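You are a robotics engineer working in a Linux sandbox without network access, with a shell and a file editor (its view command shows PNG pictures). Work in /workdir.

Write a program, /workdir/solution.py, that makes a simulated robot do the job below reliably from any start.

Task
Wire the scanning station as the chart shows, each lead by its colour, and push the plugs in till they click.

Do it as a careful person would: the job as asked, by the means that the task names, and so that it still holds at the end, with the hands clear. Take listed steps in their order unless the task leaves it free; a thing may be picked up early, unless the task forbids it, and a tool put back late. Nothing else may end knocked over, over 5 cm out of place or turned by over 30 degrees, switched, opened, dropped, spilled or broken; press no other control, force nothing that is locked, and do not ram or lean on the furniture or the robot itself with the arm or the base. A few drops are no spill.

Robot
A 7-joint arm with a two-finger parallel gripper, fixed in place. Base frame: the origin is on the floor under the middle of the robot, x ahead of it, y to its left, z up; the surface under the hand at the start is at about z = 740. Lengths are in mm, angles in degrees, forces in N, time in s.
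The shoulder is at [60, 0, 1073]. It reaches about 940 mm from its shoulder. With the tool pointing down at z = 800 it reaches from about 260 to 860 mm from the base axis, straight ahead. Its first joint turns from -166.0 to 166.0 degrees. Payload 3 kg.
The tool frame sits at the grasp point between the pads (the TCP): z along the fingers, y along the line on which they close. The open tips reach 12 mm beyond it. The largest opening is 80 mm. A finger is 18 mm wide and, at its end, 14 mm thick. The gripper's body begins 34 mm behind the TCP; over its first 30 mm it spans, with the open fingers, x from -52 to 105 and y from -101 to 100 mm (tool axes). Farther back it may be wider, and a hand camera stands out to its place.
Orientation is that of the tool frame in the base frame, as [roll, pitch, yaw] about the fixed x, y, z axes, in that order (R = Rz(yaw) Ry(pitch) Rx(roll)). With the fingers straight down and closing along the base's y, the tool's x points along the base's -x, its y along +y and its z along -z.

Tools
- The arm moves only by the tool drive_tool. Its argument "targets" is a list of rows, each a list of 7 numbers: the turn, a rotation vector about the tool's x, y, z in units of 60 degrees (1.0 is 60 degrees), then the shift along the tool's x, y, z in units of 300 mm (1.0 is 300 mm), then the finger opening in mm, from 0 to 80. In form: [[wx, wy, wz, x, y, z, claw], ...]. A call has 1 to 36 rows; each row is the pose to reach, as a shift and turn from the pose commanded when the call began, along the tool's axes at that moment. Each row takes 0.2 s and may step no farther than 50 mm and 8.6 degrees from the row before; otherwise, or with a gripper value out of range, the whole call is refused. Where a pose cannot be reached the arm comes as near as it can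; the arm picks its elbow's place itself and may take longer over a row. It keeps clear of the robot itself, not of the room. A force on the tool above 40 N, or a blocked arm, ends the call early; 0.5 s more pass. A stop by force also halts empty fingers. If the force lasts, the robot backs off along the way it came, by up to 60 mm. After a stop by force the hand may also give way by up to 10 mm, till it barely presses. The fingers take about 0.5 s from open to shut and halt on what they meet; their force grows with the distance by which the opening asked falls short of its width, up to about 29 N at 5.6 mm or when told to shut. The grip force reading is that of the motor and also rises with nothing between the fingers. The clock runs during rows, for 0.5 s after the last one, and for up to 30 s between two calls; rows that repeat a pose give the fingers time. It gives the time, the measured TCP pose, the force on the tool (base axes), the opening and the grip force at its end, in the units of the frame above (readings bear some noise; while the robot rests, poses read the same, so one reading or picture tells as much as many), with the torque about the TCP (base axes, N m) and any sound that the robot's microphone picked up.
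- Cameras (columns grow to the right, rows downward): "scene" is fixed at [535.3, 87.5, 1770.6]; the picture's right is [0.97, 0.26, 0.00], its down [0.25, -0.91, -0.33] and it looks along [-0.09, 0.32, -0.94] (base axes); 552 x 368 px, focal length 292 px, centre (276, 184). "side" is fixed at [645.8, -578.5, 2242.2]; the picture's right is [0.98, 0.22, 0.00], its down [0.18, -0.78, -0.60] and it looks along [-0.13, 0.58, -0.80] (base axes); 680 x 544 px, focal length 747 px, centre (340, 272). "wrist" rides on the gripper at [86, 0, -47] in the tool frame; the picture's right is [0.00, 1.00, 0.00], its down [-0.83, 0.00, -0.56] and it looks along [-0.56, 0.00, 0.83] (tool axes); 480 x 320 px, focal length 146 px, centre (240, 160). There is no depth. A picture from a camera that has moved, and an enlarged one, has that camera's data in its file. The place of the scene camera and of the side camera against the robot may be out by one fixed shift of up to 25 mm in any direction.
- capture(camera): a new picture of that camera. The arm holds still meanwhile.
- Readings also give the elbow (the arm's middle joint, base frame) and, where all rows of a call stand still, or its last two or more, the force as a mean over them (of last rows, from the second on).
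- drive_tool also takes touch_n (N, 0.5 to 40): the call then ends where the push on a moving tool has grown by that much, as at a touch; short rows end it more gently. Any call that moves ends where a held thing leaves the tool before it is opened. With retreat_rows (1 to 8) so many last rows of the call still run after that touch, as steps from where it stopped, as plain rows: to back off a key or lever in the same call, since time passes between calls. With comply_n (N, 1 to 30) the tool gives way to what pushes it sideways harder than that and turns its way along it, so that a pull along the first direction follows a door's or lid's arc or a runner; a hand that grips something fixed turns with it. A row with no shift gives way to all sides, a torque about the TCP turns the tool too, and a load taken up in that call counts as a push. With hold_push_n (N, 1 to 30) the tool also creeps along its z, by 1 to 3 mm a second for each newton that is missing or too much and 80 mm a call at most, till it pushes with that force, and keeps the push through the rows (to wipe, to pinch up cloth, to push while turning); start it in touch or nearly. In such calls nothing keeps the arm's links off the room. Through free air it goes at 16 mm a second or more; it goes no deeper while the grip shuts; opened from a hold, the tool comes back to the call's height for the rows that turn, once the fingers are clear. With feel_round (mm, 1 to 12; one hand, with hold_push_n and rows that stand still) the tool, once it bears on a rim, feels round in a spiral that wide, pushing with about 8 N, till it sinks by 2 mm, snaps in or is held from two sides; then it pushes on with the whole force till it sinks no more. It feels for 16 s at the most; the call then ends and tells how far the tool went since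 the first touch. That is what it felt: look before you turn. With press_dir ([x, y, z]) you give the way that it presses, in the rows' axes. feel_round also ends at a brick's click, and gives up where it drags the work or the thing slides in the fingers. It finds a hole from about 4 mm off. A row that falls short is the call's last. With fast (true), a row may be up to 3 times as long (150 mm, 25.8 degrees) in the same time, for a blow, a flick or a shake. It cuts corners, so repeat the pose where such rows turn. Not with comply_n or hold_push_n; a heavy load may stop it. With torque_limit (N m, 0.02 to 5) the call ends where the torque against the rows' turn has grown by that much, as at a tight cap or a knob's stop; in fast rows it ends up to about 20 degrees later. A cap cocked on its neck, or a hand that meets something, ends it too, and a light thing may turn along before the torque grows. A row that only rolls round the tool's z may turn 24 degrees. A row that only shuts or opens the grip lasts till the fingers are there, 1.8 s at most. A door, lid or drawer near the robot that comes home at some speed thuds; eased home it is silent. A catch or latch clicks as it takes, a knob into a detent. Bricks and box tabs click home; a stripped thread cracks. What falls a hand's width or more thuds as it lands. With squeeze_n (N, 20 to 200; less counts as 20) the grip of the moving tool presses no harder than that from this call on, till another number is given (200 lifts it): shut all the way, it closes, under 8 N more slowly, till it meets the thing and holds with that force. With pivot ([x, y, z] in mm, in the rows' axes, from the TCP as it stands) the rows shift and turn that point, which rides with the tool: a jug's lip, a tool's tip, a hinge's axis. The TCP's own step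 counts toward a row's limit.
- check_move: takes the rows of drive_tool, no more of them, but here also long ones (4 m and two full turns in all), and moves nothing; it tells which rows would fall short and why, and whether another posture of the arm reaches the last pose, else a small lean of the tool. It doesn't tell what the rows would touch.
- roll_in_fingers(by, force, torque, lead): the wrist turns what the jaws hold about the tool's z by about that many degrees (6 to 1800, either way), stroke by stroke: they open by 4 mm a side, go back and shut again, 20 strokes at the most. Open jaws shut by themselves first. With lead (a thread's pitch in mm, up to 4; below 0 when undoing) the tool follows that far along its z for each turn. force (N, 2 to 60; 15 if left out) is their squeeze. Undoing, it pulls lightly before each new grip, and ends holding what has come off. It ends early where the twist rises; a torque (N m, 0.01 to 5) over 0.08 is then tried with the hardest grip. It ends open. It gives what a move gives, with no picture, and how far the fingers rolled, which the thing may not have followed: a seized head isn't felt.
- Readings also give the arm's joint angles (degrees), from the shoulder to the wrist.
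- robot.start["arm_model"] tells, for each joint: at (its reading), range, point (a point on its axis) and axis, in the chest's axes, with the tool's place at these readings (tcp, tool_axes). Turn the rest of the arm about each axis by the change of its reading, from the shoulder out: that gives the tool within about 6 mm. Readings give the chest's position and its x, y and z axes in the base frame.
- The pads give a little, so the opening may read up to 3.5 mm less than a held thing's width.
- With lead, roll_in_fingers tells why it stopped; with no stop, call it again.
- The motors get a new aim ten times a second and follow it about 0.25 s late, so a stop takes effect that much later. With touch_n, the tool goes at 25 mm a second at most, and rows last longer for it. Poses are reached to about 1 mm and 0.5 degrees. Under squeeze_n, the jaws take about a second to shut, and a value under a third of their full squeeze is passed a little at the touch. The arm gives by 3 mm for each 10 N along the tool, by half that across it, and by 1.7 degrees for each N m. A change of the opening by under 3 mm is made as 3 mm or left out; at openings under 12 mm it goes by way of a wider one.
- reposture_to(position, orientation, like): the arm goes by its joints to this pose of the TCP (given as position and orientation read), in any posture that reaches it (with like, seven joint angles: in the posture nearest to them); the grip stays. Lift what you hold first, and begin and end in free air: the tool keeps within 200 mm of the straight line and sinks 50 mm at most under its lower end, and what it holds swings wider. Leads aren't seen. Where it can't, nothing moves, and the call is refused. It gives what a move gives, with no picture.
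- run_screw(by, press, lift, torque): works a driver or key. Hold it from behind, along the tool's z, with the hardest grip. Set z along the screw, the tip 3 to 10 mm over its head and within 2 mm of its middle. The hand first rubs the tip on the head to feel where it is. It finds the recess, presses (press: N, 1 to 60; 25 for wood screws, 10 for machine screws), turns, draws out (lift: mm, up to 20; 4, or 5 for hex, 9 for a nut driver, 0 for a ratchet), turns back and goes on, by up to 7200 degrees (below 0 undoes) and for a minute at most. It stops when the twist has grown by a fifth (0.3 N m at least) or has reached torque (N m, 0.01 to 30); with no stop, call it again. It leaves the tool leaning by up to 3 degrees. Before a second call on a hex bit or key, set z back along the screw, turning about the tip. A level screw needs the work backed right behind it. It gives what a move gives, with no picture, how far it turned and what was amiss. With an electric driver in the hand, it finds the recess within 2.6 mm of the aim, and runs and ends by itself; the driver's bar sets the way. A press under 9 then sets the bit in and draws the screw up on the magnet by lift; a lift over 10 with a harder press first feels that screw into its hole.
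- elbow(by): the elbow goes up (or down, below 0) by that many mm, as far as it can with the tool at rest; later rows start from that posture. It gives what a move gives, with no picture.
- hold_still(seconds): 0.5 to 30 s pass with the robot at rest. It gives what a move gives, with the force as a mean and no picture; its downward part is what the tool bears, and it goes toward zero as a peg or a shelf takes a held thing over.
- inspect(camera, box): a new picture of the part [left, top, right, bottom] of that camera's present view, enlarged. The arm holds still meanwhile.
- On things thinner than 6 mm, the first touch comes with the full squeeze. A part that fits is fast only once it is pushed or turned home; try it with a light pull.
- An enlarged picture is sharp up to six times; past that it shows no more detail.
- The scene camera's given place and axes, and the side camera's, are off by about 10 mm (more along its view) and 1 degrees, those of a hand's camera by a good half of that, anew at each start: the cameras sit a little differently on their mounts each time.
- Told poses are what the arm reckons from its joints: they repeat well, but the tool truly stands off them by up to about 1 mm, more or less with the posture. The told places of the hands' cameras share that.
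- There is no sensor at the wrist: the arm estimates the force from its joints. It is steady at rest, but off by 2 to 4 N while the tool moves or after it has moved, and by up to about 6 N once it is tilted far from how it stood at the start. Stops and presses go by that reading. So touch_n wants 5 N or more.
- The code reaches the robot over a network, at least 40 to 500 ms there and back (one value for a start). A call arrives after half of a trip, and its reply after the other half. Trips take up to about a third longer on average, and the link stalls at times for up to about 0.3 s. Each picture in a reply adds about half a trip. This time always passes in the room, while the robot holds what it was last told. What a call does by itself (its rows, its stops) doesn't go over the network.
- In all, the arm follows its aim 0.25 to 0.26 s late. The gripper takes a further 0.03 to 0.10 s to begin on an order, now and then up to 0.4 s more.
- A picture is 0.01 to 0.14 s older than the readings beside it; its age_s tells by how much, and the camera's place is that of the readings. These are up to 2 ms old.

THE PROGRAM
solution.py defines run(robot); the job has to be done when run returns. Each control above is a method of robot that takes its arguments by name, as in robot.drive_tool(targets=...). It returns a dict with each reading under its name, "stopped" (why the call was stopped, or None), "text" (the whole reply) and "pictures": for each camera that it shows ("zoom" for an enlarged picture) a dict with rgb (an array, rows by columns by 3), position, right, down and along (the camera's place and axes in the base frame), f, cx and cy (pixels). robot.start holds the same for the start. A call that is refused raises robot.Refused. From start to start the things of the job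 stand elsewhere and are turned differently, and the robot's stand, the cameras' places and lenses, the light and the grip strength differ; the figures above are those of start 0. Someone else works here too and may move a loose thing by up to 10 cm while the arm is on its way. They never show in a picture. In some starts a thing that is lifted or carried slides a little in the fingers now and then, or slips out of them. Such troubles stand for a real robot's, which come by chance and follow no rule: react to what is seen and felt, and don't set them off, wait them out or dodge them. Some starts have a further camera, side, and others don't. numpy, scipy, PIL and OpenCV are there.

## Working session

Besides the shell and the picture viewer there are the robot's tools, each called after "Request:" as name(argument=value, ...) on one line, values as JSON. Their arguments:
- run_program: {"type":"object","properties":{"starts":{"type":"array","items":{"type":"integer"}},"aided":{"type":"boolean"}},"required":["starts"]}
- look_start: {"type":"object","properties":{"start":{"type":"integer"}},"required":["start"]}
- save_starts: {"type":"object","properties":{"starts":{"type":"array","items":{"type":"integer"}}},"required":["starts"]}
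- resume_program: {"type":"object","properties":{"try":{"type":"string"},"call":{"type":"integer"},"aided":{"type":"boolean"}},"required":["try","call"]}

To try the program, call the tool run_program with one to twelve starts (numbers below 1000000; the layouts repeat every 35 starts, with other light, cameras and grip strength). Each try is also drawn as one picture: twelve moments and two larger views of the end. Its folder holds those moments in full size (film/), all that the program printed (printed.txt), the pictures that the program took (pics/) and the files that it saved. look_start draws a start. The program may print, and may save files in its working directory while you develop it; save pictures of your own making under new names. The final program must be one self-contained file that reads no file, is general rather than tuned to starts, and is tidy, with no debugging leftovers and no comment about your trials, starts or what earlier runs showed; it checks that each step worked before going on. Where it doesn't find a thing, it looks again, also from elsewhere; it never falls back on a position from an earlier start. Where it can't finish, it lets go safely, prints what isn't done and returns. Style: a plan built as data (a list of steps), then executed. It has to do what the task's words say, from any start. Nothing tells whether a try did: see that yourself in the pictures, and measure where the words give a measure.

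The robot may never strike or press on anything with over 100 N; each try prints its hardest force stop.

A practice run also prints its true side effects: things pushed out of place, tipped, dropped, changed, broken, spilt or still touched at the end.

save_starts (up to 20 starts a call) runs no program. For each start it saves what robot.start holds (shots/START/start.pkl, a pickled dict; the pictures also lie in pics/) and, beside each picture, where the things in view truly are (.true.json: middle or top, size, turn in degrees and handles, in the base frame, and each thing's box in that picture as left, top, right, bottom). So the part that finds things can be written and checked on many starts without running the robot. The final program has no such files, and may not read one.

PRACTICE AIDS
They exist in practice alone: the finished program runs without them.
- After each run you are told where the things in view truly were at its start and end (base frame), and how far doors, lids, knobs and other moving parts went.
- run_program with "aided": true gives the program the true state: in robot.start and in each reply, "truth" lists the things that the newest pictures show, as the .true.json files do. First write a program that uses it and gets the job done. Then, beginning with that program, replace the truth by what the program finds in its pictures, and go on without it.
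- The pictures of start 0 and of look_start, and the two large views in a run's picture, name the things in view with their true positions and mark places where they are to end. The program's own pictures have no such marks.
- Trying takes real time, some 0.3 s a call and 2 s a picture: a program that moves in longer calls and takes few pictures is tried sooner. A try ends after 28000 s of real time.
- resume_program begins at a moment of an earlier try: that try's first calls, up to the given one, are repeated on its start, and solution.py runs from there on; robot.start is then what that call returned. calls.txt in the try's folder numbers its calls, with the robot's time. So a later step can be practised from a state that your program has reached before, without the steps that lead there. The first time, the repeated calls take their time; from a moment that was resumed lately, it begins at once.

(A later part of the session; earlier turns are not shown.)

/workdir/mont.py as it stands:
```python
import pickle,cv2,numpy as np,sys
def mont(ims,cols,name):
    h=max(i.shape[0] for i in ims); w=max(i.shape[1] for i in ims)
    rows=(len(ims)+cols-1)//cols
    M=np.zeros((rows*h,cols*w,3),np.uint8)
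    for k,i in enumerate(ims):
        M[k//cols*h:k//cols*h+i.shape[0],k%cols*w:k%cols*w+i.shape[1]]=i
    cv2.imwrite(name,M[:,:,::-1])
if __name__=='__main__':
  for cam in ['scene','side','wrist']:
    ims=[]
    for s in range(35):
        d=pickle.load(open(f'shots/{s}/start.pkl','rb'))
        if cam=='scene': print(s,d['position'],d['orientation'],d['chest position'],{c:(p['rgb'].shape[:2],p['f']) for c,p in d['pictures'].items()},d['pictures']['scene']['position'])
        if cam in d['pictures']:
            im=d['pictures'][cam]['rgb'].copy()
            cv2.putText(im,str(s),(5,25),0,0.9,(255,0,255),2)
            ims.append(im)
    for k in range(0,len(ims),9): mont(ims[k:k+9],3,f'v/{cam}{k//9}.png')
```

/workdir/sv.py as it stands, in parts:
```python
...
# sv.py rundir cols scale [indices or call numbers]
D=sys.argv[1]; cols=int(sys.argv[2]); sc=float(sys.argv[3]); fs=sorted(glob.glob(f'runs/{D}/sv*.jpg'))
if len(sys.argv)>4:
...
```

Request:
run_program(starts=[36,38,39,40,41,42,44,45,46,47,48,49])

```text
start 36: the program ran to its end; ended at 33 s after 25 calls; force stops 0; side effects: none; picture: runs/016_start36/film.png
truly, at the start (base frame, mm): red lead middle [349.0, 365.0, 743.0]; red plug middle [365.0, 485.0, 746.0], turned -25.0 degrees; red plug middle [430.0, 455.0, 746.0], turned -25.0 degrees; black lead middle [676.0, 65.0, 743.0]; black plug middle [776.0, 133.0, 746.0], turned -74.0 degrees; black plug middle [796.0, 63.0, 746.0], turned -74.0 degrees; green lead middle [516.0, 256.0, 744.0]; green plug middle [541.0, 374.0, 746.0], turned -28.0 degrees; green plug middle [605.0, 340.0, 746.0], turned -28.0 degrees; yellow lead middle [591.0, 155.0, 745.0]; yellow plug middle [662.0, 253.0, 748.0], turned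 -52.0 degrees; yellow plug middle [704.0, 205.0, 747.0], turned -53.0 degrees; blue lead middle [211.0, 541.0, 743.0]; blue plug middle [299.0, 625.0, 747.0], turned -63.0 degrees; blue plug middle [331.0, 561.0, 747.0], turned -63.0 degrees
truly, at the end (base frame, mm): red lead middle [349.0, 365.0, 743.0]; red plug middle [365.0, 485.0, 746.0], turned -25.0 degrees; red plug middle [430.0, 455.0, 746.0], turned -25.0 degrees; black lead middle [676.0, 65.0, 743.0]; black plug middle [776.0, 133.0, 746.0], turned -74.0 degrees; black plug middle [796.0, 63.0, 746.0], turned -74.0 degrees; green lead middle [516.0, 256.0, 744.0]; green plug middle [541.0, 374.0, 746.0], turned -28.0 degrees; green plug middle [605.0, 340.0, 746.0], turned -28.0 degrees; yellow lead middle [591.0, 155.0, 745.0]; yellow plug middle [662.0, 253.0, 748.0], turned -52.0 degrees; yellow plug middle [704.0, 205.0, 747.0], turned -53.0 degrees; blue lead middle [211.0, 541.0, 743.0]; blue plug middle [299.0, 625.0, 747.0], turned -63.0 degrees; blue plug middle [331.0, 561.0, 747.0], turned -63.0 degrees

start 38: the program ran to its end; ended at 37 s after 25 calls; force stops 0; side effects: none; picture: runs/016_start38/film.png
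truly, at the start (base frame, mm): red lead middle [284.0, 473.0, 743.0]; red plug middle [276.0, 593.0, 746.0], turned -14.0 degrees; red plug middle [346.0, 576.0, 746.0], turned -14.0 degrees; black lead middle [474.0, 175.0, 742.0]; black plug middle [578.0, 236.0, 746.0], turned -77.0 degrees; black plug middle [594.0, 166.0, 746.0], turned -77.0 degrees; green lead middle [407.0, 389.0, 743.0]; green plug middle [462.0, 498.0, 746.0], turned -44.0 degrees; green plug middle [514.0, 447.0, 746.0], turned -44.0 degrees; yellow lead middle [498.0, 247.0, 744.0]; yellow plug middle [568.0, 364.0, 747.0], turned -45.0 degrees; yellow plug middle [619.0, 313.0, 747.0], turned -45.0 degrees; blue lead middle [74.0, 505.0, 739.0]; blue plug middle [138.0, 609.0, 747.0], turned -49.0 degrees; blue plug middle [185.0, 554.0, 747.0], turned -49.0 degrees
truly, at the end (base frame, mm): red lead middle [284.0, 473.0, 743.0]; red plug middle [276.0, 593.0, 746.0], turned -14.0 degrees; red plug middle [346.0, 576.0, 746.0], turned -14.0 degrees; black lead middle [474.0, 175.0, 742.0]; black plug middle [578.0, 236.0, 746.0], turned -77.0 degrees; black plug middle [594.0, 166.0, 746.0], turned -77.0 degrees; green lead middle [407.0, 389.0, 743.0]; green plug middle [462.0, 498.0, 746.0], turned -44.0 degrees; green plug middle [514.0, 447.0, 746.0], turned -44.0 degrees; yellow lead middle [498.0, 247.0, 744.0]; yellow plug middle [568.0, 364.0, 747.0], turned -45.0 degrees; yellow plug middle [619.0, 313.0, 747.0], turned -45.0 degrees; blue lead middle [74.0, 505.0, 739.0]; blue plug middle [138.0, 609.0, 747.0], turned -49.0 degrees; blue plug middle [185.0, 554.0, 747.0], turned -49.0 degrees

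start 39: the program ran to its end; ended at 39 s after 25 calls; force stops 0; side effects: none; picture: runs/016_start39/film.png
truly, at the start (base frame, mm): red lead middle [319.0, 475.0, 743.0]; red plug middle [387.0, 575.0, 746.0], turned -52.0 degrees; red plug middle [432.0, 518.0, 746.0], turned -52.0 degrees; black lead middle [606.0, 138.0, 743.0]; black plug middle [673.0, 239.0, 746.0], turned -51.0 degrees; black plug middle [718.0, 183.0, 746.0], turned -51.0 degrees; green lead middle [405.0, 304.0, 744.0]; green plug middle [432.0, 422.0, 746.0], turned -29.0 degrees; green plug middle [494.0, 387.0, 746.0], turned -29.0 degrees; yellow lead middle [450.0, 231.0, 743.0]; yellow plug middle [516.0, 334.0, 748.0], turned -50.0 degrees; yellow plug middle [563.0, 280.0, 747.0], turned -49.0 degrees; blue lead middle [167.0, 609.0, 743.0]; blue plug middle [190.0, 729.0, 747.0], turned -28.0 degrees; blue plug middle [254.0, 695.0, 747.0], turned -28.0 degrees
truly, at the end (base frame, mm): red lead middle [319.0, 475.0, 743.0]; red plug middle [387.0, 575.0, 746.0], turned -52.0 degrees; red plug middle [432.0, 518.0, 746.0], turned -52.0 degrees; black lead middle [606.0, 138.0, 743.0]; black plug middle [673.0, 239.0, 746.0], turned -51.0 degrees; black plug middle [718.0, 183.0, 746.0], turned -51.0 degrees; green lead middle [405.0, 304.0, 744.0]; green plug middle [432.0, 422.0, 746.0], turned -29.0 degrees; green plug middle [494.0, 387.0, 746.0], turned -29.0 degrees; yellow lead middle [450.0, 231.0, 743.0]; yellow plug middle [516.0, 334.0, 748.0], turned -50.0 degrees; yellow plug middle [563.0, 280.0, 747.0], turned -49.0 degrees; blue lead middle [167.0, 609.0, 743.0]; blue plug middle [190.0, 729.0, 747.0], turned -28.0 degrees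; blue plug middle [254.0, 695.0, 747.0], turned -28.0 degrees

start 40: the program ran to its end; ended at 36 s after 25 calls; force stops 0; side effects: none; picture: runs/016_start40/film.png
truly, at the start (base frame, mm): red lead middle [345.0, 417.0, 743.0]; red plug middle [379.0, 533.0, 746.0], turned -34.0 degrees; red plug middle [438.0, 493.0, 746.0], turned -34.0 degrees; black lead middle [694.0, 101.0, 743.0]; black plug middle [789.0, 175.0, 746.0], turned -70.0 degrees; black plug middle [814.0, 107.0, 746.0], turned -70.0 degrees; green lead middle [475.0, 313.0, 743.0]; green plug middle [539.0, 417.0, 746.0], turned -49.0 degrees; green plug middle [587.0, 363.0, 746.0], turned -49.0 degrees; yellow lead middle [542.0, 272.0, 744.0]; yellow plug middle [667.0, 327.0, 747.0], turned -82.0 degrees; yellow plug middle [677.0, 256.0, 747.0], turned -82.0 degrees; blue lead middle [260.0, 540.0, 743.0]; blue plug middle [256.0, 662.0, 747.0], turned -15.0 degrees; blue plug middle [325.0, 643.0, 747.0], turned -15.0 degrees
truly, at the end (base frame, mm): red lead middle [345.0, 417.0, 743.0]; red plug middle [379.0, 533.0, 746.0], turned -34.0 degrees; red plug middle [438.0, 493.0, 746.0], turned -34.0 degrees; black lead middle [694.0, 101.0, 743.0]; black plug middle [789.0, 175.0, 746.0], turned -70.0 degrees; black plug middle [814.0, 107.0, 746.0], turned -70.0 degrees; green lead middle [475.0, 313.0, 743.0]; green plug middle [539.0, 417.0, 746.0], turned -49.0 degrees; green plug middle [587.0, 363.0, 746.0], turned -49.0 degrees; yellow lead middle [542.0, 272.0, 744.0]; yellow plug middle [667.0, 327.0, 747.0], turned -82.0 degrees; yellow plug middle [677.0, 256.0, 747.0], turned -82.0 degrees; blue lead middle [260.0, 540.0,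 743.0]; blue plug middle [256.0, 662.0, 747.0], turned -15.0 degrees; blue plug middle [325.0, 643.0, 747.0], turned -15.0 degrees

start 41: the program ran to its end; ended at 43 s after 25 calls; force stops 0; side effects: none; picture: runs/016_start41/film.png
truly, at the start (base frame, mm): red lead middle [316.0, 467.0, 743.0]; red plug middle [316.0, 588.0, 746.0], turned -17.0 degrees; red plug middle [384.0, 566.0, 746.0], turned -17.0 degrees; black lead middle [614.0, 123.0, 744.0]; black plug middle [710.0, 197.0, 747.0], turned -69.0 degrees; black plug middle [734.0, 128.0, 746.0], turned -70.0 degrees; green lead middle [428.0, 372.0, 743.0]; green plug middle [494.0, 474.0, 746.0], turned -50.0 degrees; green plug middle [540.0, 419.0, 746.0], turned -50.0 degrees; yellow lead middle [650.0, 202.0, 743.0]; yellow plug middle [672.0, 322.0, 747.0], turned -26.0 degrees; yellow plug middle [737.0, 290.0, 747.0], turned -26.0 degrees; blue lead middle [183.0, 676.0, 743.0]; blue plug middle [279.0, 751.0, 747.0], turned -69.0 degrees; blue plug middle [304.0, 684.0, 747.0], turned -69.0 degrees
truly, at the end (base frame, mm): red lead middle [316.0, 467.0, 743.0]; red plug middle [316.0, 588.0, 746.0], turned -17.0 degrees; red plug middle [384.0, 566.0, 746.0], turned -17.0 degrees; black lead middle [614.0, 123.0, 744.0]; black plug middle [710.0, 197.0, 747.0], turned -69.0 degrees; black plug middle [734.0, 128.0, 746.0], turned -70.0 degrees; green lead middle [428.0, 372.0, 743.0]; green plug middle [494.0, 474.0, 746.0], turned -50.0 degrees; green plug middle [540.0, 419.0, 746.0], turned -50.0 degrees; yellow lead middle [650.0, 202.0, 743.0]; yellow plug middle [672.0, 322.0, 747.0], turned -26.0 degrees; yellow plug middle [737.0,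 290.0, 747.0], turned -26.0 degrees; blue lead middle [183.0, 676.0, 743.0]; blue plug middle [279.0, 751.0, 747.0], turned -69.0 degrees; blue plug middle [304.0, 684.0, 747.0], turned -69.0 degrees

start 42: the program ran to its end; ended at 37 s after 25 calls; force stops 0; side effects: none; picture: runs/016_start42/film.png
truly, at the start (base frame, mm): red lead middle [252.0, 495.0, 743.0]; red plug middle [265.0, 602.0, 746.0], turned -35.0 degrees; red plug middle [345.0, 589.0, 746.0], turned -28.0 degrees; black lead middle [554.0, 205.0, 743.0]; black plug middle [619.0, 306.0, 746.0], turned -50.0 degrees; black plug middle [665.0, 250.0, 746.0], turned -50.0 degrees; green lead middle [271.0, 442.0, 745.0]; green plug middle [369.0, 514.0, 747.0], turned -71.0 degrees; green plug middle [393.0, 445.0, 746.0], turned -71.0 degrees; yellow lead middle [446.0, 347.0, 743.0]; yellow plug middle [496.0, 460.0, 747.0], turned -41.0 degrees; yellow plug middle [550.0, 412.0, 747.0], turned -41.0 degrees; blue lead middle [34.0, 721.0, 743.0]; blue plug middle [137.0, 787.0, 747.0], turned -74.0 degrees; blue plug middle [156.0, 718.0, 747.0], turned -74.0 degrees
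truly, at the end (base frame, mm): red lead middle [252.0, 495.0, 743.0]; red plug middle [265.0, 602.0, 746.0], turned -35.0 degrees; red plug middle [345.0, 589.0, 746.0], turned -28.0 degrees; black lead middle [554.0, 205.0, 743.0]; black plug middle [619.0, 306.0, 746.0], turned -50.0 degrees; black plug middle [665.0, 250.0, 746.0], turned -50.0 degrees; green lead middle [271.0, 442.0, 745.0]; green plug middle [369.0, 514.0, 747.0], turned -71.0 degrees; green plug middle [393.0, 445.0, 746.0], turned -71.0 degrees; yellow lead middle [446.0, 347.0, 743.0]; yellow plug middle [496.0, 460.0, 747.0], turned -41.0 degrees; yellow plug middle [550.0, 412.0, 747.0], turned -41.0 degrees; blue lead middle [34.0, 721.0, 743.0]; blue plug middle [137.0, 787.0, 747.0], turned -74.0 degrees; blue plug middle [156.0, 718.0, 747.0], turned -74.0 degrees

start 44: the program ran to its end; ended at 42 s after 25 calls; force stops 0; side effects: none; picture: runs/016_start44/film.png
truly, at the start (base frame, mm): red lead middle [229.0, 479.0, 747.0]; red plug middle [315.0, 558.0, 746.0], turned 137.0 degrees; red plug middle [312.0, 429.0, 746.0], turned 53.0 degrees; black lead middle [610.0, 63.0, 744.0]; black plug middle [702.0, 137.0, 746.0], turned -72.0 degrees; black plug middle [733.0, 69.0, 746.0], turned -69.0 degrees; green lead middle [366.0, 315.0, 743.0]; green plug middle [376.0, 427.0, 746.0], turned -29.0 degrees; green plug middle [479.0, 405.0, 746.0], turned -39.0 degrees; yellow lead middle [519.0, 139.0, 744.0]; yellow plug middle [551.0, 256.0, 747.0], turned -28.0 degrees; yellow plug middle [614.0, 222.0, 747.0], turned -30.0 degrees; blue lead middle [174.0, 558.0, 743.0]; blue plug middle [228.0, 668.0, 747.0], turned -43.0 degrees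; blue plug middle [280.0, 619.0, 747.0], turned -43.0 degrees
truly, at the end (base frame, mm): red lead middle [229.0, 479.0, 747.0]; red plug middle [315.0, 558.0, 746.0], turned 137.0 degrees; red plug middle [312.0, 429.0, 746.0], turned 53.0 degrees; black lead middle [610.0, 63.0, 744.0]; black plug middle [702.0, 137.0, 746.0], turned -72.0 degrees; black plug middle [733.0, 69.0, 746.0], turned -69.0 degrees; green lead middle [366.0, 315.0, 743.0]; green plug middle [376.0, 427.0, 746.0], turned -29.0 degrees; green plug middle [479.0, 405.0, 746.0], turned -39.0 degrees; yellow lead middle [519.0, 139.0, 744.0]; yellow plug middle [551.0, 256.0, 747.0], turned -28.0 degrees; yellow plug middle [614.0, 222.0, 747.0], turned -30.0 degrees; blue lead middle [174.0, 558.0, 743.0]; blue plug middle [228.0, 668.0, 747.0], turned -43.0 degrees; blue plug middle [280.0, 619.0, 747.0], turned -43.0 degrees

start 45: the program ran to its end; ended at 41 s after 25 calls; force stops 0; side effects: none; picture: runs/016_start45/film.png
truly, at the start (base frame, mm): red lead middle [317.0, 454.0, 743.0]; red plug middle [319.0, 575.0, 746.0], turned -19.0 degrees; red plug middle [388.0, 552.0, 746.0], turned -19.0 degrees; black lead middle [561.0, 74.0, 742.0]; black plug middle [636.0, 165.0, 747.0], turned -60.0 degrees; black plug middle [676.0, 111.0, 746.0], turned -55.0 degrees; green lead middle [453.0, 301.0, 743.0]; green plug middle [500.0, 413.0, 746.0], turned -40.0 degrees; green plug middle [555.0, 367.0, 746.0], turned -40.0 degrees; yellow lead middle [533.0, 163.0, 744.0]; yellow plug middle [571.0, 279.0, 747.0], turned -33.0 degrees; yellow plug middle [631.0, 240.0, 747.0], turned -34.0 degrees; blue lead middle [94.0, 522.0, 742.0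]; blue plug middle [184.0, 605.0, 747.0], turned -64.0 degrees; blue plug middle [215.0, 540.0, 747.0], turned -64.0 degrees
truly, at the end (base frame, mm): red lead middle [317.0, 454.0, 743.0]; red plug middle [319.0, 575.0, 746.0], turned -19.0 degrees; red plug middle [388.0, 552.0, 746.0], turned -19.0 degrees; black lead middle [561.0, 74.0, 742.0]; black plug middle [636.0, 165.0, 747.0], turned -60.0 degrees; black plug middle [676.0, 111.0, 746.0], turned -55.0 degrees; green lead middle [453.0, 301.0, 743.0]; green plug middle [500.0, 413.0, 746.0], turned -40.0 degrees; green plug middle [555.0, 367.0, 746.0], turned -40.0 degrees; yellow lead middle [533.0, 163.0, 744.0]; yellow plug middle [571.0, 279.0, 747.0], turned -33.0 degrees; yellow plug middle [631.0, 240.0, 747.0], turned -34.0 degrees; blue lead middle [94.0, 522.0, 742.0]; blue plug middle [184.0, 605.0, 747.0], turned -64.0 degrees; blue plug middle [215.0, 540.0, 747.0], turned -64.0 degrees

start 46: the program ran to its end; ended at 32 s after 25 calls; force stops 0; side effects: none; picture: runs/016_start46/film.png
truly, at the start (base frame, mm): red lead middle [134.0, 549.0, 743.0]; red plug middle [244.0, 599.0, 746.0], turned -83.0 degrees; red plug middle [253.0, 527.0, 746.0], turned -83.0 degrees; black lead middle [573.0, 96.0, 743.0]; black plug middle [624.0, 206.0, 746.0], turned -42.0 degrees; black plug middle [677.0, 157.0, 746.0], turned -42.0 degrees; green lead middle [322.0, 379.0, 743.0]; green plug middle [386.0, 475.0, 746.0], turned -40.0 degrees; green plug middle [441.0, 429.0, 746.0], turned -40.0 degrees; yellow lead middle [422.0, 192.0, 743.0]; yellow plug middle [403.0, 314.0, 747.0], turned -8.0 degrees; yellow plug middle [475.0, 304.0, 747.0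], turned -8.0 degrees; blue lead middle [26.0, 656.0, 743.0]; blue plug middle [117.0, 737.0, 747.0], turned -66.0 degrees; blue plug middle [147.0, 671.0, 747.0], turned -66.0 degrees
truly, at the end (base frame, mm): red lead middle [134.0, 549.0, 743.0]; red plug middle [244.0, 599.0, 746.0], turned -83.0 degrees; red plug middle [253.0, 527.0, 746.0], turned -83.0 degrees; black lead middle [573.0, 96.0, 743.0]; black plug middle [624.0, 206.0, 746.0], turned -42.0 degrees; black plug middle [677.0, 157.0, 746.0], turned -42.0 degrees; green lead middle [322.0, 379.0, 743.0]; green plug middle [386.0, 475.0, 746.0], turned -40.0 degrees; green plug middle [441.0, 429.0, 746.0], turned -40.0 degrees; yellow lead middle [422.0, 192.0, 743.0]; yellow plug middle [403.0, 314.0, 747.0], turned -8.0 degrees; yellow plug middle [475.0, 304.0, 747.0], turned -8.0 degrees; blue lead middle [26.0, 656.0, 743.0]; blue plug middle [117.0, 737.0, 747.0], turned -66.0 degrees; blue plug middle [147.0, 671.0, 747.0], turned -66.0 degrees

start 47: the program ran to its end; ended at 37 s after 25 calls; force stops 0; side effects: none; picture: runs/016_start47/film.png
truly, at the start (base frame, mm): red lead middle [365.0, 398.0, 744.0]; red plug middle [403.0, 512.0, 746.0], turned -36.0 degrees; red plug middle [462.0, 470.0, 746.0], turned -36.0 degrees; black lead middle [619.0, 167.0, 745.0]; black plug middle [682.0, 276.0, 746.0], turned -56.0 degrees; black plug middle [722.0, 217.0, 746.0], turned -56.0 degrees; green lead middle [399.0, 296.0, 743.0]; green plug middle [469.0, 396.0, 747.0], turned -53.0 degrees; green plug middle [513.0, 338.0, 746.0], turned -53.0 degrees; yellow lead middle [496.0, 155.0, 742.0]; yellow plug middle [544.0, 269.0, 747.0],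 turned -40.0 degrees; yellow plug middle [599.0, 223.0, 747.0], turned -40.0 degrees; blue lead middle [124.0, 486.0, 741.0]; blue plug middle [209.0, 573.0, 747.0], turned -62.0 degrees; blue plug middle [244.0, 510.0, 747.0], turned -62.0 degrees
truly, at the end (base frame, mm): red lead middle [365.0, 398.0, 744.0]; red plug middle [403.0, 512.0, 746.0], turned -36.0 degrees; red plug middle [462.0, 470.0, 746.0], turned -36.0 degrees; black lead middle [619.0, 167.0, 745.0]; black plug middle [682.0, 276.0, 746.0], turned -56.0 degrees; black plug middle [722.0, 217.0, 746.0], turned -56.0 degrees; green lead middle [399.0, 296.0, 743.0]; green plug middle [469.0, 396.0, 747.0], turned -53.0 degrees; green plug middle [513.0, 338.0, 746.0], turned -53.0 degrees; yellow lead middle [496.0, 155.0, 742.0]; yellow plug middle [544.0, 269.0, 747.0], turned -40.0 degrees; yellow plug middle [599.0, 223.0, 747.0], turned -40.0 degrees; blue lead middle [124.0, 486.0, 741.0]; blue plug middle [209.0, 573.0, 747.0], turned -62.0 degrees; blue plug middle [244.0, 510.0, 747.0], turned -62.0 degrees

start 48: the program ran to its end; ended at 53 s after 37 calls; force stops 0; side effects: none; picture: runs/016_start48/film.png
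truly, at the start (base frame, mm): red lead middle [261.0, 472.0, 743.0]; red plug middle [329.0, 573.0, 746.0], turned -51.0 degrees; red plug middle [372.0, 515.0, 746.0], turned -53.0 degrees; black lead middle [658.0, 92.0, 743.0]; black plug middle [724.0, 193.0, 746.0], turned -50.0 degrees; black plug middle [770.0, 138.0, 746.0], turned -50.0 degrees; green lead middle [398.0, 310.0, 743.0]; green plug middle [430.0, 427.0, 746.0], turned -33.0 degrees; green plug middle [490.0, 389.0, 746.0], turned -33.0 degrees; yellow lead middle [591.0, 200.0, 743.0]; yellow plug middle [636.0, 315.0, 747.0], turned -38.0 degrees; yellow plug middle [693.0, 271.0, 747.0], turned -39.0 degrees; blue lead middle [163.0, 543.0, 743.0]; blue plug middle [218.0, 649.0, 747.0], turned -42.0 degrees; blue plug middle [272.0, 602.0, 747.0], turned -47.0 degrees
truly, at the end (base frame, mm): red lead middle [261.0, 472.0, 743.0]; red plug middle [329.0, 573.0, 746.0], turned -51.0 degrees; red plug middle [372.0, 515.0, 746.0], turned -53.0 degrees; black lead middle [658.0, 92.0, 743.0]; black plug middle [724.0, 193.0, 746.0], turned -50.0 degrees; black plug middle [770.0, 138.0, 746.0], turned -50.0 degrees; green lead middle [398.0, 310.0, 743.0]; green plug middle [430.0, 427.0, 746.0], turned -33.0 degrees; green plug middle [490.0, 389.0, 746.0], turned -33.0 degrees; yellow lead middle [591.0, 200.0, 743.0]; yellow plug middle [636.0, 315.0, 747.0], turned -38.0 degrees; yellow plug middle [693.0, 271.0, 747.0], turned -39.0 degrees; blue lead middle [163.0, 543.0, 743.0]; blue plug middle [218.0, 649.0, 747.0], turned -42.0 degrees; blue plug middle [272.0, 602.0, 747.0], turned -47.0 degrees

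start 49: the program ran to its end; ended at 32 s after 25 calls; force stops 0; side effects: none; picture: runs/016_start49/film.png
truly, at the start (base frame, mm): red lead middle [405.0, 378.0, 743.0]; red plug middle [386.0, 498.0, 746.0], turned -9.0 degrees; red plug middle [458.0, 487.0, 746.0], turned -9.0 degrees; black lead middle [749.0, 34.0, 743.0]; black plug middle [724.0, 152.0, 746.0], turned -6.0 degrees; black plug middle [796.0, 145.0, 746.0], turned -6.0 degrees; green lead middle [542.0, 320.0, 743.0]; green plug middle [589.0, 432.0, 746.0], turned -40.0 degrees; green plug middle [644.0, 385.0, 746.0], turned -40.0 degrees; yellow lead middle [652.0, 156.0, 743.0]; yellow plug middle [660.0, 292.0, 747.0], turned -18.0 degrees; yellow plug middle [729.0, 269.0, 747.0], turned -18.0 degrees; blue lead middle [188.0, 624.0, 743.0]; blue plug middle [270.0, 715.0, 747.0], turned -59.0 degrees; blue plug middle [307.0, 654.0, 747.0], turned -59.0 degrees
truly, at the end (base frame, mm): red lead middle [405.0, 378.0, 743.0]; red plug middle [386.0, 498.0, 746.0], turned -9.0 degrees; red plug middle [458.0, 487.0, 746.0], turned -9.0 degrees; black lead middle [749.0, 34.0, 743.0]; black plug middle [724.0, 152.0, 746.0], turned -6.0 degrees; black plug middle [796.0, 145.0, 746.0], turned -6.0 degrees; green lead middle [542.0, 320.0, 743.0]; green plug middle [589.0, 432.0, 746.0], turned -40.0 degrees; green plug middle [644.0, 385.0, 746.0], turned -40.0 degrees; yellow lead middle [652.0, 156.0, 743.0]; yellow plug middle [660.0, 292.0, 747.0], turned -18.0 degrees; yellow plug middle [729.0, 269.0, 747.0], turned -18.0 degrees; blue lead middle [188.0, 624.0, 743.0]; blue plug middle [270.0, 715.0, 747.0], turned -59.0 degrees; blue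 plug middle [307.0, 654.0, 747.0], turned -59.0 degrees
```

```bash
cd /workdir; cat > firsts.py <<'E'
import sys,glob,cv2,numpy as np
from mont import mont
# firsts.py index runs...  : one survey per run
k=int(sys.argv[1]); ims=[]
for D in sys.argv[2:]:
    fs=sorted(glob.glob(f'{D}/sv*.jpg'))
    if not fs: print('none',D); continue
    im=cv2.resize(cv2.imread(fs[k])[:,:,::-1],None,fx=.6,fy=.6,interpolation=cv2.INTER_AREA).copy(); im[-2:]=255; im[:,-2:]=255
    cv2.putText(im,D.split('start')[-1]+' '+fs[k][-8:-4],(3,14),0,.5,(255,0,255),1); ims.append(im)
mont(ims,2,'v/s.png')
E
python3 firsts.py 0 runs/016_*; for d in runs/016_*; do echo $d $(grep -E 'row|station' $d/dev.log | cut -d' ' -f2-3 | tr '\n' ' ') $(grep -E '\] (red|black|green|yellow|blue) ' $d/dev.log | cut -d' ' -f2 | uniq -c | tr -s ' \n' ' '); done
```

```text
runs/016_start36 row 0.97 row 0.86 station 29 station 29 2 red 3 black 2 green 2 yellow 2 blue
runs/016_start38 row 1.0 row 1.0 station 29 station 29 2 red 2 black 2 green 2 yellow 2 blue
runs/016_start39 row 0.35 row 0.86 station 29 station 29 2 red 2 black 2 green 2 yellow 2 blue
runs/016_start40 row 1.0 row 1.0 station 29 station 29 2 red 2 black 2 green 2 yellow 2 blue
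runs/016_start41 row 0.99 row 0.98 station 29 station 29 2 red 3 black 2 green 2 yellow 2 blue
runs/016_start42 row 0.95 row 0.81 station 17 station 29 2 red 2 black 2 green 2 yellow 2 blue
runs/016_start44 row 0.89 row 0.97 station 17 station 29 2 red 3 black 2 green 2 yellow 2 blue
runs/016_start45 row 0.97 row 0.93 station 29 station 29 2 red 2 black 2 green 2 yellow 2 blue
runs/016_start46 row 0.67 row 0.99 station 29 station 29 2 red 2 black 2 green 2 yellow 2 blue
runs/016_start47 row 0.98 row 0.97 station 27 station 29 2 red 2 black 2 green 2 yellow 2 blue
runs/016_start48 row 0.58 row 0.57 row 0.69 row 0.26 row 0.18 row 0.83 station 28 station 29 2 red 2 black 2 green 2 yellow 2 blue
runs/016_start49 row 0.86 row 1.0 station 23 station 24 2 red 2 black 2 green 2 yellow 2 blue
```

View /workdir/v/s.png

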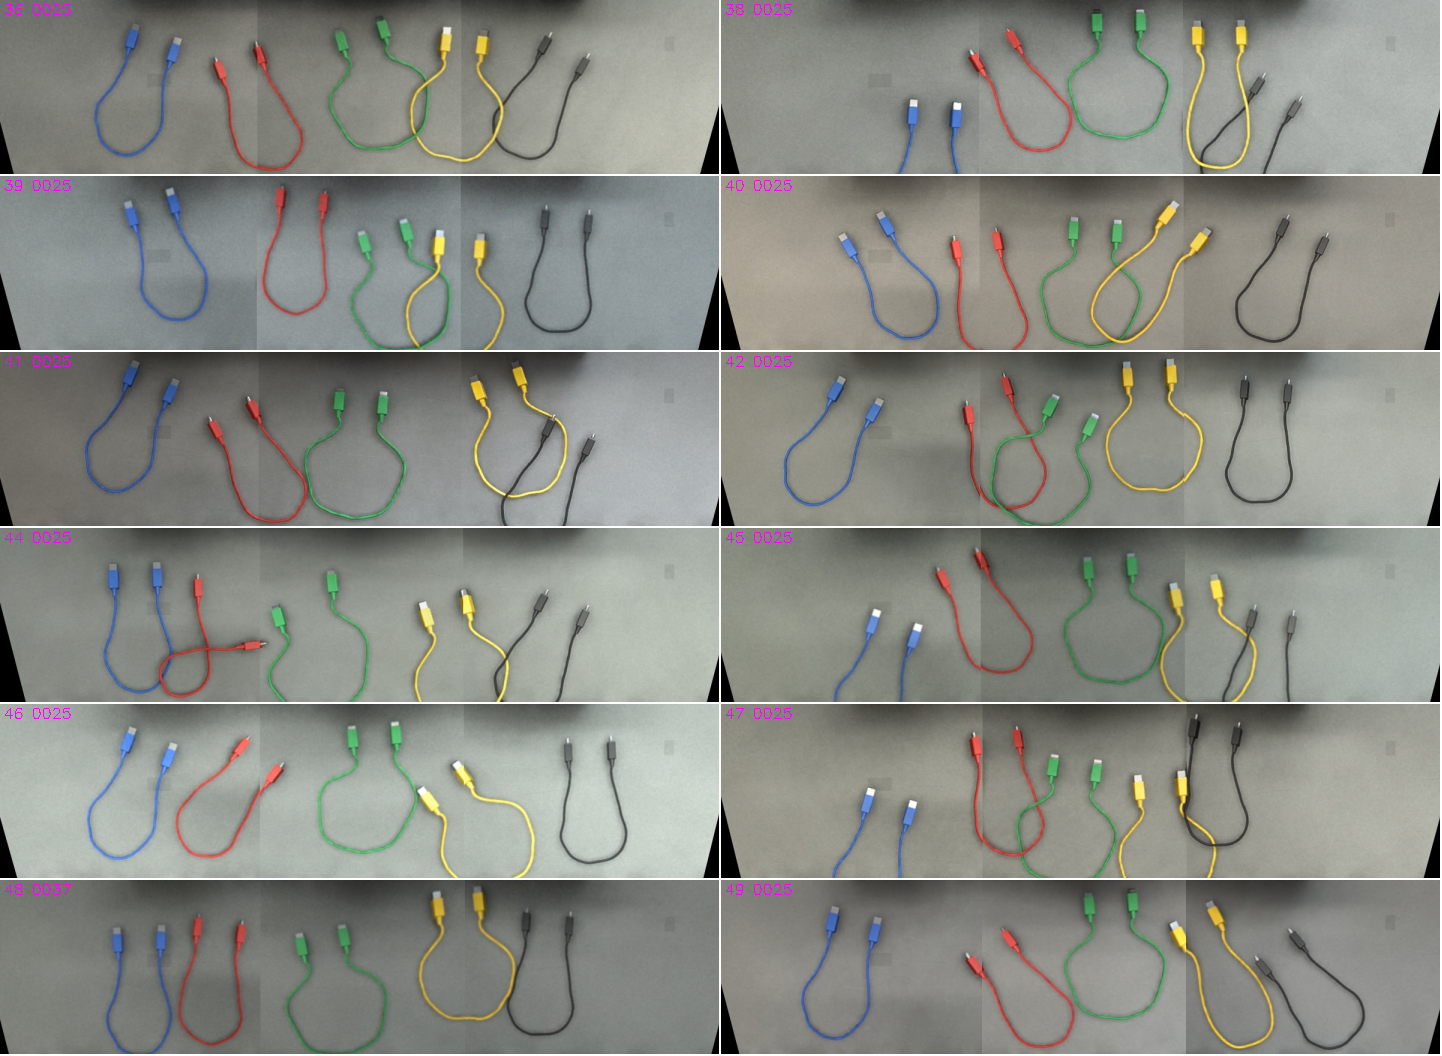

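Request:
run_program(starts=[50,51,52,53,54,55,56,57,58,59], aided=true)

```text
start 50: the program ran to its end; ended at 30 s after 25 calls; force stops 0; side effects: none; picture: runs/017_start50/film.png
truly, at the start (base frame, mm): red lead middle [197.0, 519.0, 743.0]; red plug middle [294.0, 591.0, 746.0], turned -71.0 degrees; red plug middle [318.0, 523.0, 746.0], turned -71.0 degrees; black lead middle [556.0, 92.0, 742.0]; black plug middle [627.0, 190.0, 746.0], turned -53.0 degrees; black plug middle [670.0, 132.0, 746.0], turned -53.0 degrees; green lead middle [450.0, 308.0, 743.0]; green plug middle [457.0, 430.0, 746.0], turned -21.0 degrees; green plug middle [531.0, 403.0, 747.0], turned -25.0 degrees; yellow lead middle [504.0, 274.0, 744.0]; yellow plug middle [590.0, 363.0, 747.0], turned -62.0 degrees; yellow plug middle [624.0, 299.0, 747.0], turned -61.0 degrees; blue lead middle [114.0, 615.0, 743.0]; blue plug middle [153.0, 730.0, 747.0], turned -36.0 degrees; blue plug middle [212.0, 688.0, 747.0], turned -36.0 degrees
truly, at the end (base frame, mm): red lead middle [197.0, 519.0, 743.0]; red plug middle [294.0, 591.0, 746.0], turned -71.0 degrees; red plug middle [318.0, 523.0, 746.0], turned -71.0 degrees; black lead middle [556.0, 92.0, 742.0]; black plug middle [627.0, 190.0, 746.0], turned -53.0 degrees; black plug middle [670.0, 132.0, 746.0], turned -53.0 degrees; green lead middle [450.0, 308.0, 743.0]; green plug middle [457.0, 430.0, 746.0], turned -21.0 degrees; green plug middle [531.0, 403.0, 747.0], turned -25.0 degrees; yellow lead middle [504.0, 274.0, 744.0]; yellow plug middle [590.0, 363.0, 747.0], turned -62.0 degrees; yellow plug middle [624.0, 299.0, 747.0], turned -61.0 degrees; blue lead middle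 [114.0, 615.0, 743.0]; blue plug middle [153.0, 730.0, 747.0], turned -36.0 degrees; blue plug middle [212.0, 688.0, 747.0], turned -36.0 degrees

start 51: the program ran to its end; ended at 30 s after 25 calls; force stops 0; side effects: none; picture: runs/017_start51/film.png
truly, at the start (base frame, mm): red lead middle [290.0, 473.0, 743.0]; red plug middle [336.0, 585.0, 746.0], turned -40.0 degrees; red plug middle [391.0, 539.0, 746.0], turned -40.0 degrees; black lead middle [649.0, 102.0, 743.0]; black plug middle [721.0, 198.0, 746.0], turned -54.0 degrees; black plug middle [763.0, 140.0, 746.0], turned -54.0 degrees; green lead middle [448.0, 398.0, 743.0]; green plug middle [558.0, 450.0, 746.0], turned -82.0 degrees; green plug middle [568.0, 379.0, 746.0], turned -82.0 degrees; yellow lead middle [526.0, 216.0, 743.0]; yellow plug middle [586.0, 324.0, 747.0], turned -46.0 degrees; yellow plug middle [636.0, 272.0, 747.0], turned -46.0 degrees; blue lead middle [201.0, 548.0, 743.0]; blue plug middle [233.0, 666.0, 747.0], turned -32.0 degrees; blue plug middle [294.0, 628.0, 747.0], turned -32.0 degrees
truly, at the end (base frame, mm): red lead middle [290.0, 473.0, 743.0]; red plug middle [336.0, 585.0, 746.0], turned -40.0 degrees; red plug middle [391.0, 539.0, 746.0], turned -40.0 degrees; black lead middle [649.0, 102.0, 743.0]; black plug middle [721.0, 198.0, 746.0], turned -54.0 degrees; black plug middle [763.0, 140.0, 746.0], turned -54.0 degrees; green lead middle [448.0, 398.0, 743.0]; green plug middle [558.0, 450.0, 746.0], turned -82.0 degrees; green plug middle [568.0, 379.0, 746.0], turned -82.0 degrees; yellow lead middle [526.0, 216.0, 743.0]; yellow plug middle [586.0, 324.0, 747.0], turned -46.0 degrees; yellow plug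 middle [636.0, 272.0, 747.0], turned -46.0 degrees; blue lead middle [201.0, 548.0, 743.0]; blue plug middle [233.0, 666.0, 747.0], turned -32.0 degrees; blue plug middle [294.0, 628.0, 747.0], turned -32.0 degrees

start 52: the program ran to its end; ended at 33 s after 25 calls; force stops 0; side effects: none; picture: runs/017_start52/film.png
truly, at the start (base frame, mm): red lead middle [209.0, 400.0, 741.0]; red plug middle [245.0, 515.0, 746.0], turned -35.0 degrees; red plug middle [304.0, 474.0, 746.0], turned -35.0 degrees; black lead middle [572.0, 197.0, 743.0]; black plug middle [642.0, 295.0, 746.0], turned -53.0 degrees; black plug middle [686.0, 237.0, 746.0], turned -53.0 degrees; green lead middle [401.0, 369.0, 743.0]; green plug middle [441.0, 500.0, 746.0], turned -33.0 degrees; green plug middle [502.0, 461.0, 746.0], turned -33.0 degrees; yellow lead middle [355.0, 312.0, 743.0]; yellow plug middle [446.0, 396.0, 747.0], turned -64.0 degrees; yellow plug middle [477.0, 331.0, 747.0], turned -64.0 degrees; blue lead middle [137.0, 600.0, 743.0]; blue plug middle [154.0, 721.0, 747.0], turned -25.0 degrees; blue plug middle [219.0, 690.0, 747.0], turned -25.0 degrees
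truly, at the end (base frame, mm): red lead middle [209.0, 400.0, 741.0]; red plug middle [245.0, 515.0, 746.0], turned -35.0 degrees; red plug middle [304.0, 474.0, 746.0], turned -35.0 degrees; black lead middle [572.0, 197.0, 743.0]; black plug middle [642.0, 295.0, 746.0], turned -53.0 degrees; black plug middle [686.0, 237.0, 746.0], turned -53.0 degrees; green lead middle [401.0, 369.0, 743.0]; green plug middle [441.0, 500.0, 746.0], turned -33.0 degrees; green plug middle [502.0, 461.0, 746.0], turned -33.0 degrees; yellow lead middle [355.0, 312.0, 743.0]; yellow plug middle [446.0, 396.0, 747.0], turned -64.0 degrees; yellow plug middle [477.0, 331.0, 747.0], turned -64.0 degrees; blue lead middle [137.0, 600.0, 743.0]; blue plug middle [154.0, 721.0, 747.0], turned -25.0 degrees; blue plug middle [219.0, 690.0, 747.0], turned -25.0 degrees

start 53: the program ran to its end; ended at 33 s after 25 calls; force stops 0; side effects: none; picture: runs/017_start53/film.png
truly, at the start (base frame, mm): red lead middle [209.0, 490.0, 743.0]; red plug middle [286.0, 583.0, 746.0], turned -57.0 degrees; red plug middle [325.0, 522.0, 746.0], turned -57.0 degrees; black lead middle [622.0, 168.0, 744.0]; black plug middle [692.0, 266.0, 746.0], turned -49.0 degrees; black plug middle [729.0, 218.0, 746.0], turned -50.0 degrees; green lead middle [362.0, 385.0, 743.0]; green plug middle [430.0, 485.0, 746.0], turned -51.0 degrees; green plug middle [475.0, 429.0, 746.0], turned -51.0 degrees; yellow lead middle [523.0, 213.0, 743.0]; yellow plug middle [541.0, 335.0, 747.0], turned -25.0 degrees; yellow plug middle [606.0, 304.0, 747.0], turned -25.0 degrees; blue lead middle [79.0, 709.0, 743.0]; blue plug middle [186.0, 768.0, 747.0], turned -78.0 degrees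; blue plug middle [201.0, 698.0, 747.0], turned -78.0 degrees
truly, at the end (base frame, mm): red lead middle [209.0, 490.0, 743.0]; red plug middle [286.0, 583.0, 746.0], turned -57.0 degrees; red plug middle [325.0, 522.0, 746.0], turned -57.0 degrees; black lead middle [622.0, 168.0, 744.0]; black plug middle [692.0, 266.0, 746.0], turned -49.0 degrees; black plug middle [729.0, 218.0, 746.0], turned -50.0 degrees; green lead middle [362.0, 385.0, 743.0]; green plug middle [430.0, 485.0, 746.0], turned -51.0 degrees; green plug middle [475.0, 429.0, 746.0], turned -51.0 degrees; yellow lead middle [523.0, 213.0, 743.0]; yellow plug middle [541.0, 335.0, 747.0], turned -25.0 degrees; yellow plug middle [606.0, 304.0, 747.0], turned -25.0 degrees; blue lead middle [79.0, 709.0, 743.0]; blue plug middle [186.0, 768.0, 747.0], turned -78.0 degrees; blue plug middle [201.0, 698.0, 747.0], turned -78.0 degrees

start 54: the program ran to its end; ended at 34 s after 25 calls; force stops 0; side effects: none; picture: runs/017_start54/film.png
truly, at the start (base frame, mm): red lead middle [414.0, 373.0, 743.0]; red plug middle [473.0, 478.0, 746.0], turned -47.0 degrees; red plug middle [522.0, 426.0, 746.0], turned -47.0 degrees; black lead middle [676.0, 56.0, 744.0]; black plug middle [745.0, 157.0, 746.0], turned -49.0 degrees; black plug middle [787.0, 99.0, 746.0], turned -54.0 degrees; green lead middle [527.0, 215.0, 744.0]; green plug middle [559.0, 329.0, 746.0], turned -29.0 degrees; green plug middle [621.0, 294.0, 746.0], turned -32.0 degrees; yellow lead middle [583.0, 128.0, 743.0]; yellow plug middle [644.0, 238.0, 748.0], turned -47.0 degrees; yellow plug middle [691.0, 182.0, 747.0], turned -45.0 degrees; blue lead middle [211.0, 544.0, 743.0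]; blue plug middle [279.0, 645.0, 747.0], turned -51.0 degrees; blue plug middle [324.0, 590.0, 747.0], turned -51.0 degrees
truly, at the end (base frame, mm): red lead middle [414.0, 373.0, 743.0]; red plug middle [473.0, 478.0, 746.0], turned -47.0 degrees; red plug middle [522.0, 426.0, 746.0], turned -47.0 degrees; black lead middle [676.0, 56.0, 744.0]; black plug middle [745.0, 157.0, 746.0], turned -49.0 degrees; black plug middle [787.0, 99.0, 746.0], turned -54.0 degrees; green lead middle [527.0, 215.0, 744.0]; green plug middle [559.0, 329.0, 746.0], turned -29.0 degrees; green plug middle [621.0, 294.0, 746.0], turned -32.0 degrees; yellow lead middle [583.0, 128.0, 743.0]; yellow plug middle [644.0, 238.0, 748.0], turned -47.0 degrees; yellow plug middle [691.0, 182.0, 747.0], turned -45.0 degrees; blue lead middle [211.0, 544.0, 743.0]; blue plug middle [279.0, 645.0, 747.0], turned -51.0 degrees; blue plug middle [324.0, 590.0, 747.0], turned -51.0 degrees

start 55: the program ran to its end; ended at 34 s after 25 calls; force stops 0; side effects: none; picture: runs/017_start55/film.png
truly, at the start (base frame, mm): red lead middle [235.0, 508.0, 743.0]; red plug middle [324.0, 589.0, 746.0], turned -65.0 degrees; red plug middle [354.0, 524.0, 746.0], turned -65.0 degrees; black lead middle [671.0, 118.0, 743.0]; black plug middle [761.0, 199.0, 746.0], turned -65.0 degrees; black plug middle [791.0, 133.0, 746.0], turned -65.0 degrees; green lead middle [356.0, 329.0, 744.0]; green plug middle [437.0, 424.0, 746.0], turned -58.0 degrees; green plug middle [465.0, 360.0, 746.0], turned -51.0 degrees; yellow lead middle [484.0, 235.0, 744.0]; yellow plug middle [589.0, 302.0, 747.0], turned -71.0 degrees; yellow plug middle [607.0, 233.0, 747.0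], turned -76.0 degrees; blue lead middle [141.0, 604.0, 743.0]; blue plug middle [194.0, 714.0, 747.0], turned -43.0 degrees; blue plug middle [247.0, 665.0, 747.0], turned -43.0 degrees
truly, at the end (base frame, mm): red lead middle [235.0, 508.0, 743.0]; red plug middle [324.0, 589.0, 746.0], turned -65.0 degrees; red plug middle [354.0, 524.0, 746.0], turned -65.0 degrees; black lead middle [671.0, 118.0, 743.0]; black plug middle [761.0, 199.0, 746.0], turned -65.0 degrees; black plug middle [791.0, 133.0, 746.0], turned -65.0 degrees; green lead middle [356.0, 329.0, 744.0]; green plug middle [437.0, 424.0, 746.0], turned -58.0 degrees; green plug middle [465.0, 360.0, 746.0], turned -51.0 degrees; yellow lead middle [484.0, 235.0, 744.0]; yellow plug middle [589.0, 302.0, 747.0], turned -71.0 degrees; yellow plug middle [607.0, 233.0, 747.0], turned -76.0 degrees; blue lead middle [141.0, 604.0, 743.0]; blue plug middle [194.0, 714.0, 747.0], turned -43.0 degrees; blue plug middle [247.0, 665.0, 747.0], turned -43.0 degrees

start 56: the program ran to its end; ended at 34 s after 25 calls; force stops 0; side effects: none; picture: runs/017_start56/film.png
truly, at the start (base frame, mm): red lead middle [266.0, 442.0, 744.0]; red plug middle [292.0, 561.0, 746.0], turned -30.0 degrees; red plug middle [355.0, 524.0, 747.0], turned -27.0 degrees; black lead middle [534.0, 182.0, 744.0]; black plug middle [628.0, 260.0, 747.0], turned -67.0 degrees; black plug middle [654.0, 189.0, 746.0], turned -69.0 degrees; green lead middle [302.0, 432.0, 743.0]; green plug middle [409.0, 490.0, 746.0], turned -78.0 degrees; green plug middle [423.0, 419.0, 746.0], turned -78.0 degrees; yellow lead middle [491.0, 247.0, 744.0]; yellow plug middle [506.0, 369.0, 747.0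], turned -23.0 degrees; yellow plug middle [572.0, 341.0, 747.0], turned -22.0 degrees; blue lead middle [132.0, 492.0, 742.0]; blue plug middle [131.0, 614.0, 747.0], turned -17.0 degrees; blue plug middle [200.0, 593.0, 747.0], turned -17.0 degrees
truly, at the end (base frame, mm): red lead middle [266.0, 442.0, 744.0]; red plug middle [292.0, 561.0, 746.0], turned -30.0 degrees; red plug middle [355.0, 524.0, 747.0], turned -27.0 degrees; black lead middle [534.0, 182.0, 744.0]; black plug middle [628.0, 260.0, 747.0], turned -67.0 degrees; black plug middle [654.0, 189.0, 746.0], turned -69.0 degrees; green lead middle [302.0, 432.0, 743.0]; green plug middle [409.0, 490.0, 746.0], turned -78.0 degrees; green plug middle [423.0, 419.0, 746.0], turned -78.0 degrees; yellow lead middle [491.0, 247.0, 744.0]; yellow plug middle [506.0, 369.0, 747.0], turned -23.0 degrees; yellow plug middle [572.0, 341.0, 747.0], turned -22.0 degrees; blue lead middle [132.0, 492.0, 742.0]; blue plug middle [131.0, 614.0, 747.0], turned -17.0 degrees; blue plug middle [200.0, 593.0, 747.0], turned -17.0 degrees

start 57: the program ran to its end; ended at 31 s after 25 calls; force stops 0; side effects: none; picture: runs/017_start57/film.png
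truly, at the start (base frame, mm): red lead middle [297.0, 504.0, 743.0]; red plug middle [368.0, 602.0, 746.0], turned -53.0 degrees; red plug middle [411.0, 544.0, 746.0], turned -53.0 degrees; black lead middle [640.0, 231.0, 743.0]; black plug middle [698.0, 337.0, 746.0], turned -46.0 degrees; black plug middle [748.0, 285.0, 746.0], turned -46.0 degrees; green lead middle [443.0, 367.0, 744.0]; green plug middle [456.0, 489.0, 746.0], turned -23.0 degrees; green plug middle [523.0, 460.0, 746.0], turned -26.0 degrees; yellow lead middle [452.0, 334.0, 743.0]; yellow plug middle [551.0, 407.0, 748.0], turned -67.0 degrees; yellow plug middle [579.0, 341.0, 747.0], turned -72.0 degrees; blue lead middle [191.0, 596.0, 743.0]; blue plug middle [272.0, 687.0, 747.0], turned -59.0 degrees; blue plug middle [310.0, 626.0, 747.0], turned -59.0 degrees
truly, at the end (base frame, mm): red lead middle [297.0, 504.0, 743.0]; red plug middle [368.0, 602.0, 746.0], turned -53.0 degrees; red plug middle [411.0, 544.0, 746.0], turned -53.0 degrees; black lead middle [640.0, 231.0, 743.0]; black plug middle [698.0, 337.0, 746.0], turned -46.0 degrees; black plug middle [748.0, 285.0, 746.0], turned -46.0 degrees; green lead middle [443.0, 367.0, 744.0]; green plug middle [456.0, 489.0, 746.0], turned -23.0 degrees; green plug middle [523.0, 460.0, 746.0], turned -26.0 degrees; yellow lead middle [452.0, 334.0, 743.0]; yellow plug middle [551.0, 407.0, 748.0], turned -67.0 degrees; yellow plug middle [579.0, 341.0, 747.0], turned -72.0 degrees; blue lead middle [191.0, 596.0, 743.0]; blue plug middle [272.0, 687.0, 747.0], turned -59.0 degrees; blue plug middle [310.0, 626.0, 747.0], turned -59.0 degrees

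start 58: the program ran to its end; ended at 35 s after 25 calls; force stops 0; side effects: none; picture: runs/017_start58/film.png
truly, at the start (base frame, mm): red lead middle [311.0, 505.0, 743.0]; red plug middle [344.0, 621.0, 746.0], turned -33.0 degrees; red plug middle [404.0, 582.0, 746.0], turned -33.0 degrees; black lead middle [618.0, 76.0, 742.0]; black plug middle [649.0, 196.0, 747.0], turned -31.0 degrees; black plug middle [710.0, 152.0, 746.0], turned -32.0 degrees; green lead middle [481.0, 391.0, 743.0]; green plug middle [540.0, 497.0, 746.0], turned -46.0 degrees; green plug middle [590.0, 445.0, 746.0], turned -46.0 degrees; yellow lead middle [615.0, 201.0, 743.0]; yellow plug middle [626.0, 323.0, 747.0], turned -22.0 degrees; yellow plug middle [693.0, 296.0, 747.0], turned -22.0 degrees; blue lead middle [186.0, 669.0, 743.0]; blue plug middle [251.0, 772.0, 747.0], turned -49.0 degrees; blue plug middle [298.0, 718.0, 747.0], turned -49.0 degrees
truly, at the end (base frame, mm): red lead middle [311.0, 505.0, 743.0]; red plug middle [344.0, 621.0, 746.0], turned -33.0 degrees; red plug middle [404.0, 582.0, 746.0], turned -33.0 degrees; black lead middle [618.0, 76.0, 742.0]; black plug middle [649.0, 196.0, 747.0], turned -31.0 degrees; black plug middle [710.0, 152.0, 746.0], turned -32.0 degrees; green lead middle [481.0, 391.0, 743.0]; green plug middle [540.0, 497.0, 746.0], turned -46.0 degrees; green plug middle [590.0, 445.0, 746.0], turned -46.0 degrees; yellow lead middle [615.0, 201.0, 743.0]; yellow plug middle [626.0, 323.0, 747.0], turned -22.0 degrees; yellow plug middle [693.0, 296.0, 747.0], turned -22.0 degrees; blue lead middle [186.0, 669.0, 743.0]; blue plug middle [251.0, 772.0, 747.0], turned -49.0 degrees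; blue plug middle [298.0, 718.0, 747.0], turned -49.0 degrees

start 59: the program ran to its end; ended at 38 s after 25 calls; force stops 0; side effects: none; picture: runs/017_start59/film.png
truly, at the start (base frame, mm): red lead middle [307.0, 496.0, 743.0]; red plug middle [384.0, 589.0, 746.0], turned -57.0 degrees; red plug middle [423.0, 529.0, 746.0], turned -57.0 degrees; black lead middle [733.0, 88.0, 743.0]; black plug middle [765.0, 205.0, 746.0], turned -33.0 degrees; black plug middle [826.0, 165.0, 746.0], turned -33.0 degrees; green lead middle [430.0, 363.0, 743.0]; green plug middle [472.0, 478.0, 746.0], turned -36.0 degrees; green plug middle [529.0, 433.0, 746.0], turned -36.0 degrees; yellow lead middle [549.0, 282.0, 744.0]; yellow plug middle [647.0, 356.0, 747.0], turned -68.0 degrees; yellow plug middle [673.0, 290.0, 747.0], turned -69.0 degrees; blue lead middle [228.0, 615.0, 743.0]; blue plug middle [276.0, 727.0, 747.0], turned -40.0 degrees; blue plug middle [331.0, 681.0, 747.0], turned -40.0 degrees
truly, at the end (base frame, mm): red lead middle [307.0, 496.0, 743.0]; red plug middle [384.0, 589.0, 746.0], turned -57.0 degrees; red plug middle [423.0, 529.0, 746.0], turned -57.0 degrees; black lead middle [733.0, 88.0, 743.0]; black plug middle [765.0, 205.0, 746.0], turned -33.0 degrees; black plug middle [826.0, 165.0, 746.0], turned -33.0 degrees; green lead middle [430.0, 363.0, 743.0]; green plug middle [472.0, 478.0, 746.0], turned -36.0 degrees; green plug middle [529.0, 433.0, 746.0], turned -36.0 degrees; yellow lead middle [549.0, 282.0, 744.0]; yellow plug middle [647.0, 356.0, 747.0], turned -68.0 degrees; yellow plug middle [673.0, 290.0, 747.0], turned -69.0 degrees; blue lead middle [228.0, 615.0, 743.0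]; blue plug middle [276.0, 727.0, 747.0], turned -40.0 degrees; blue plug middle [331.0, 681.0, 747.0], turned -40.0 degrees
```

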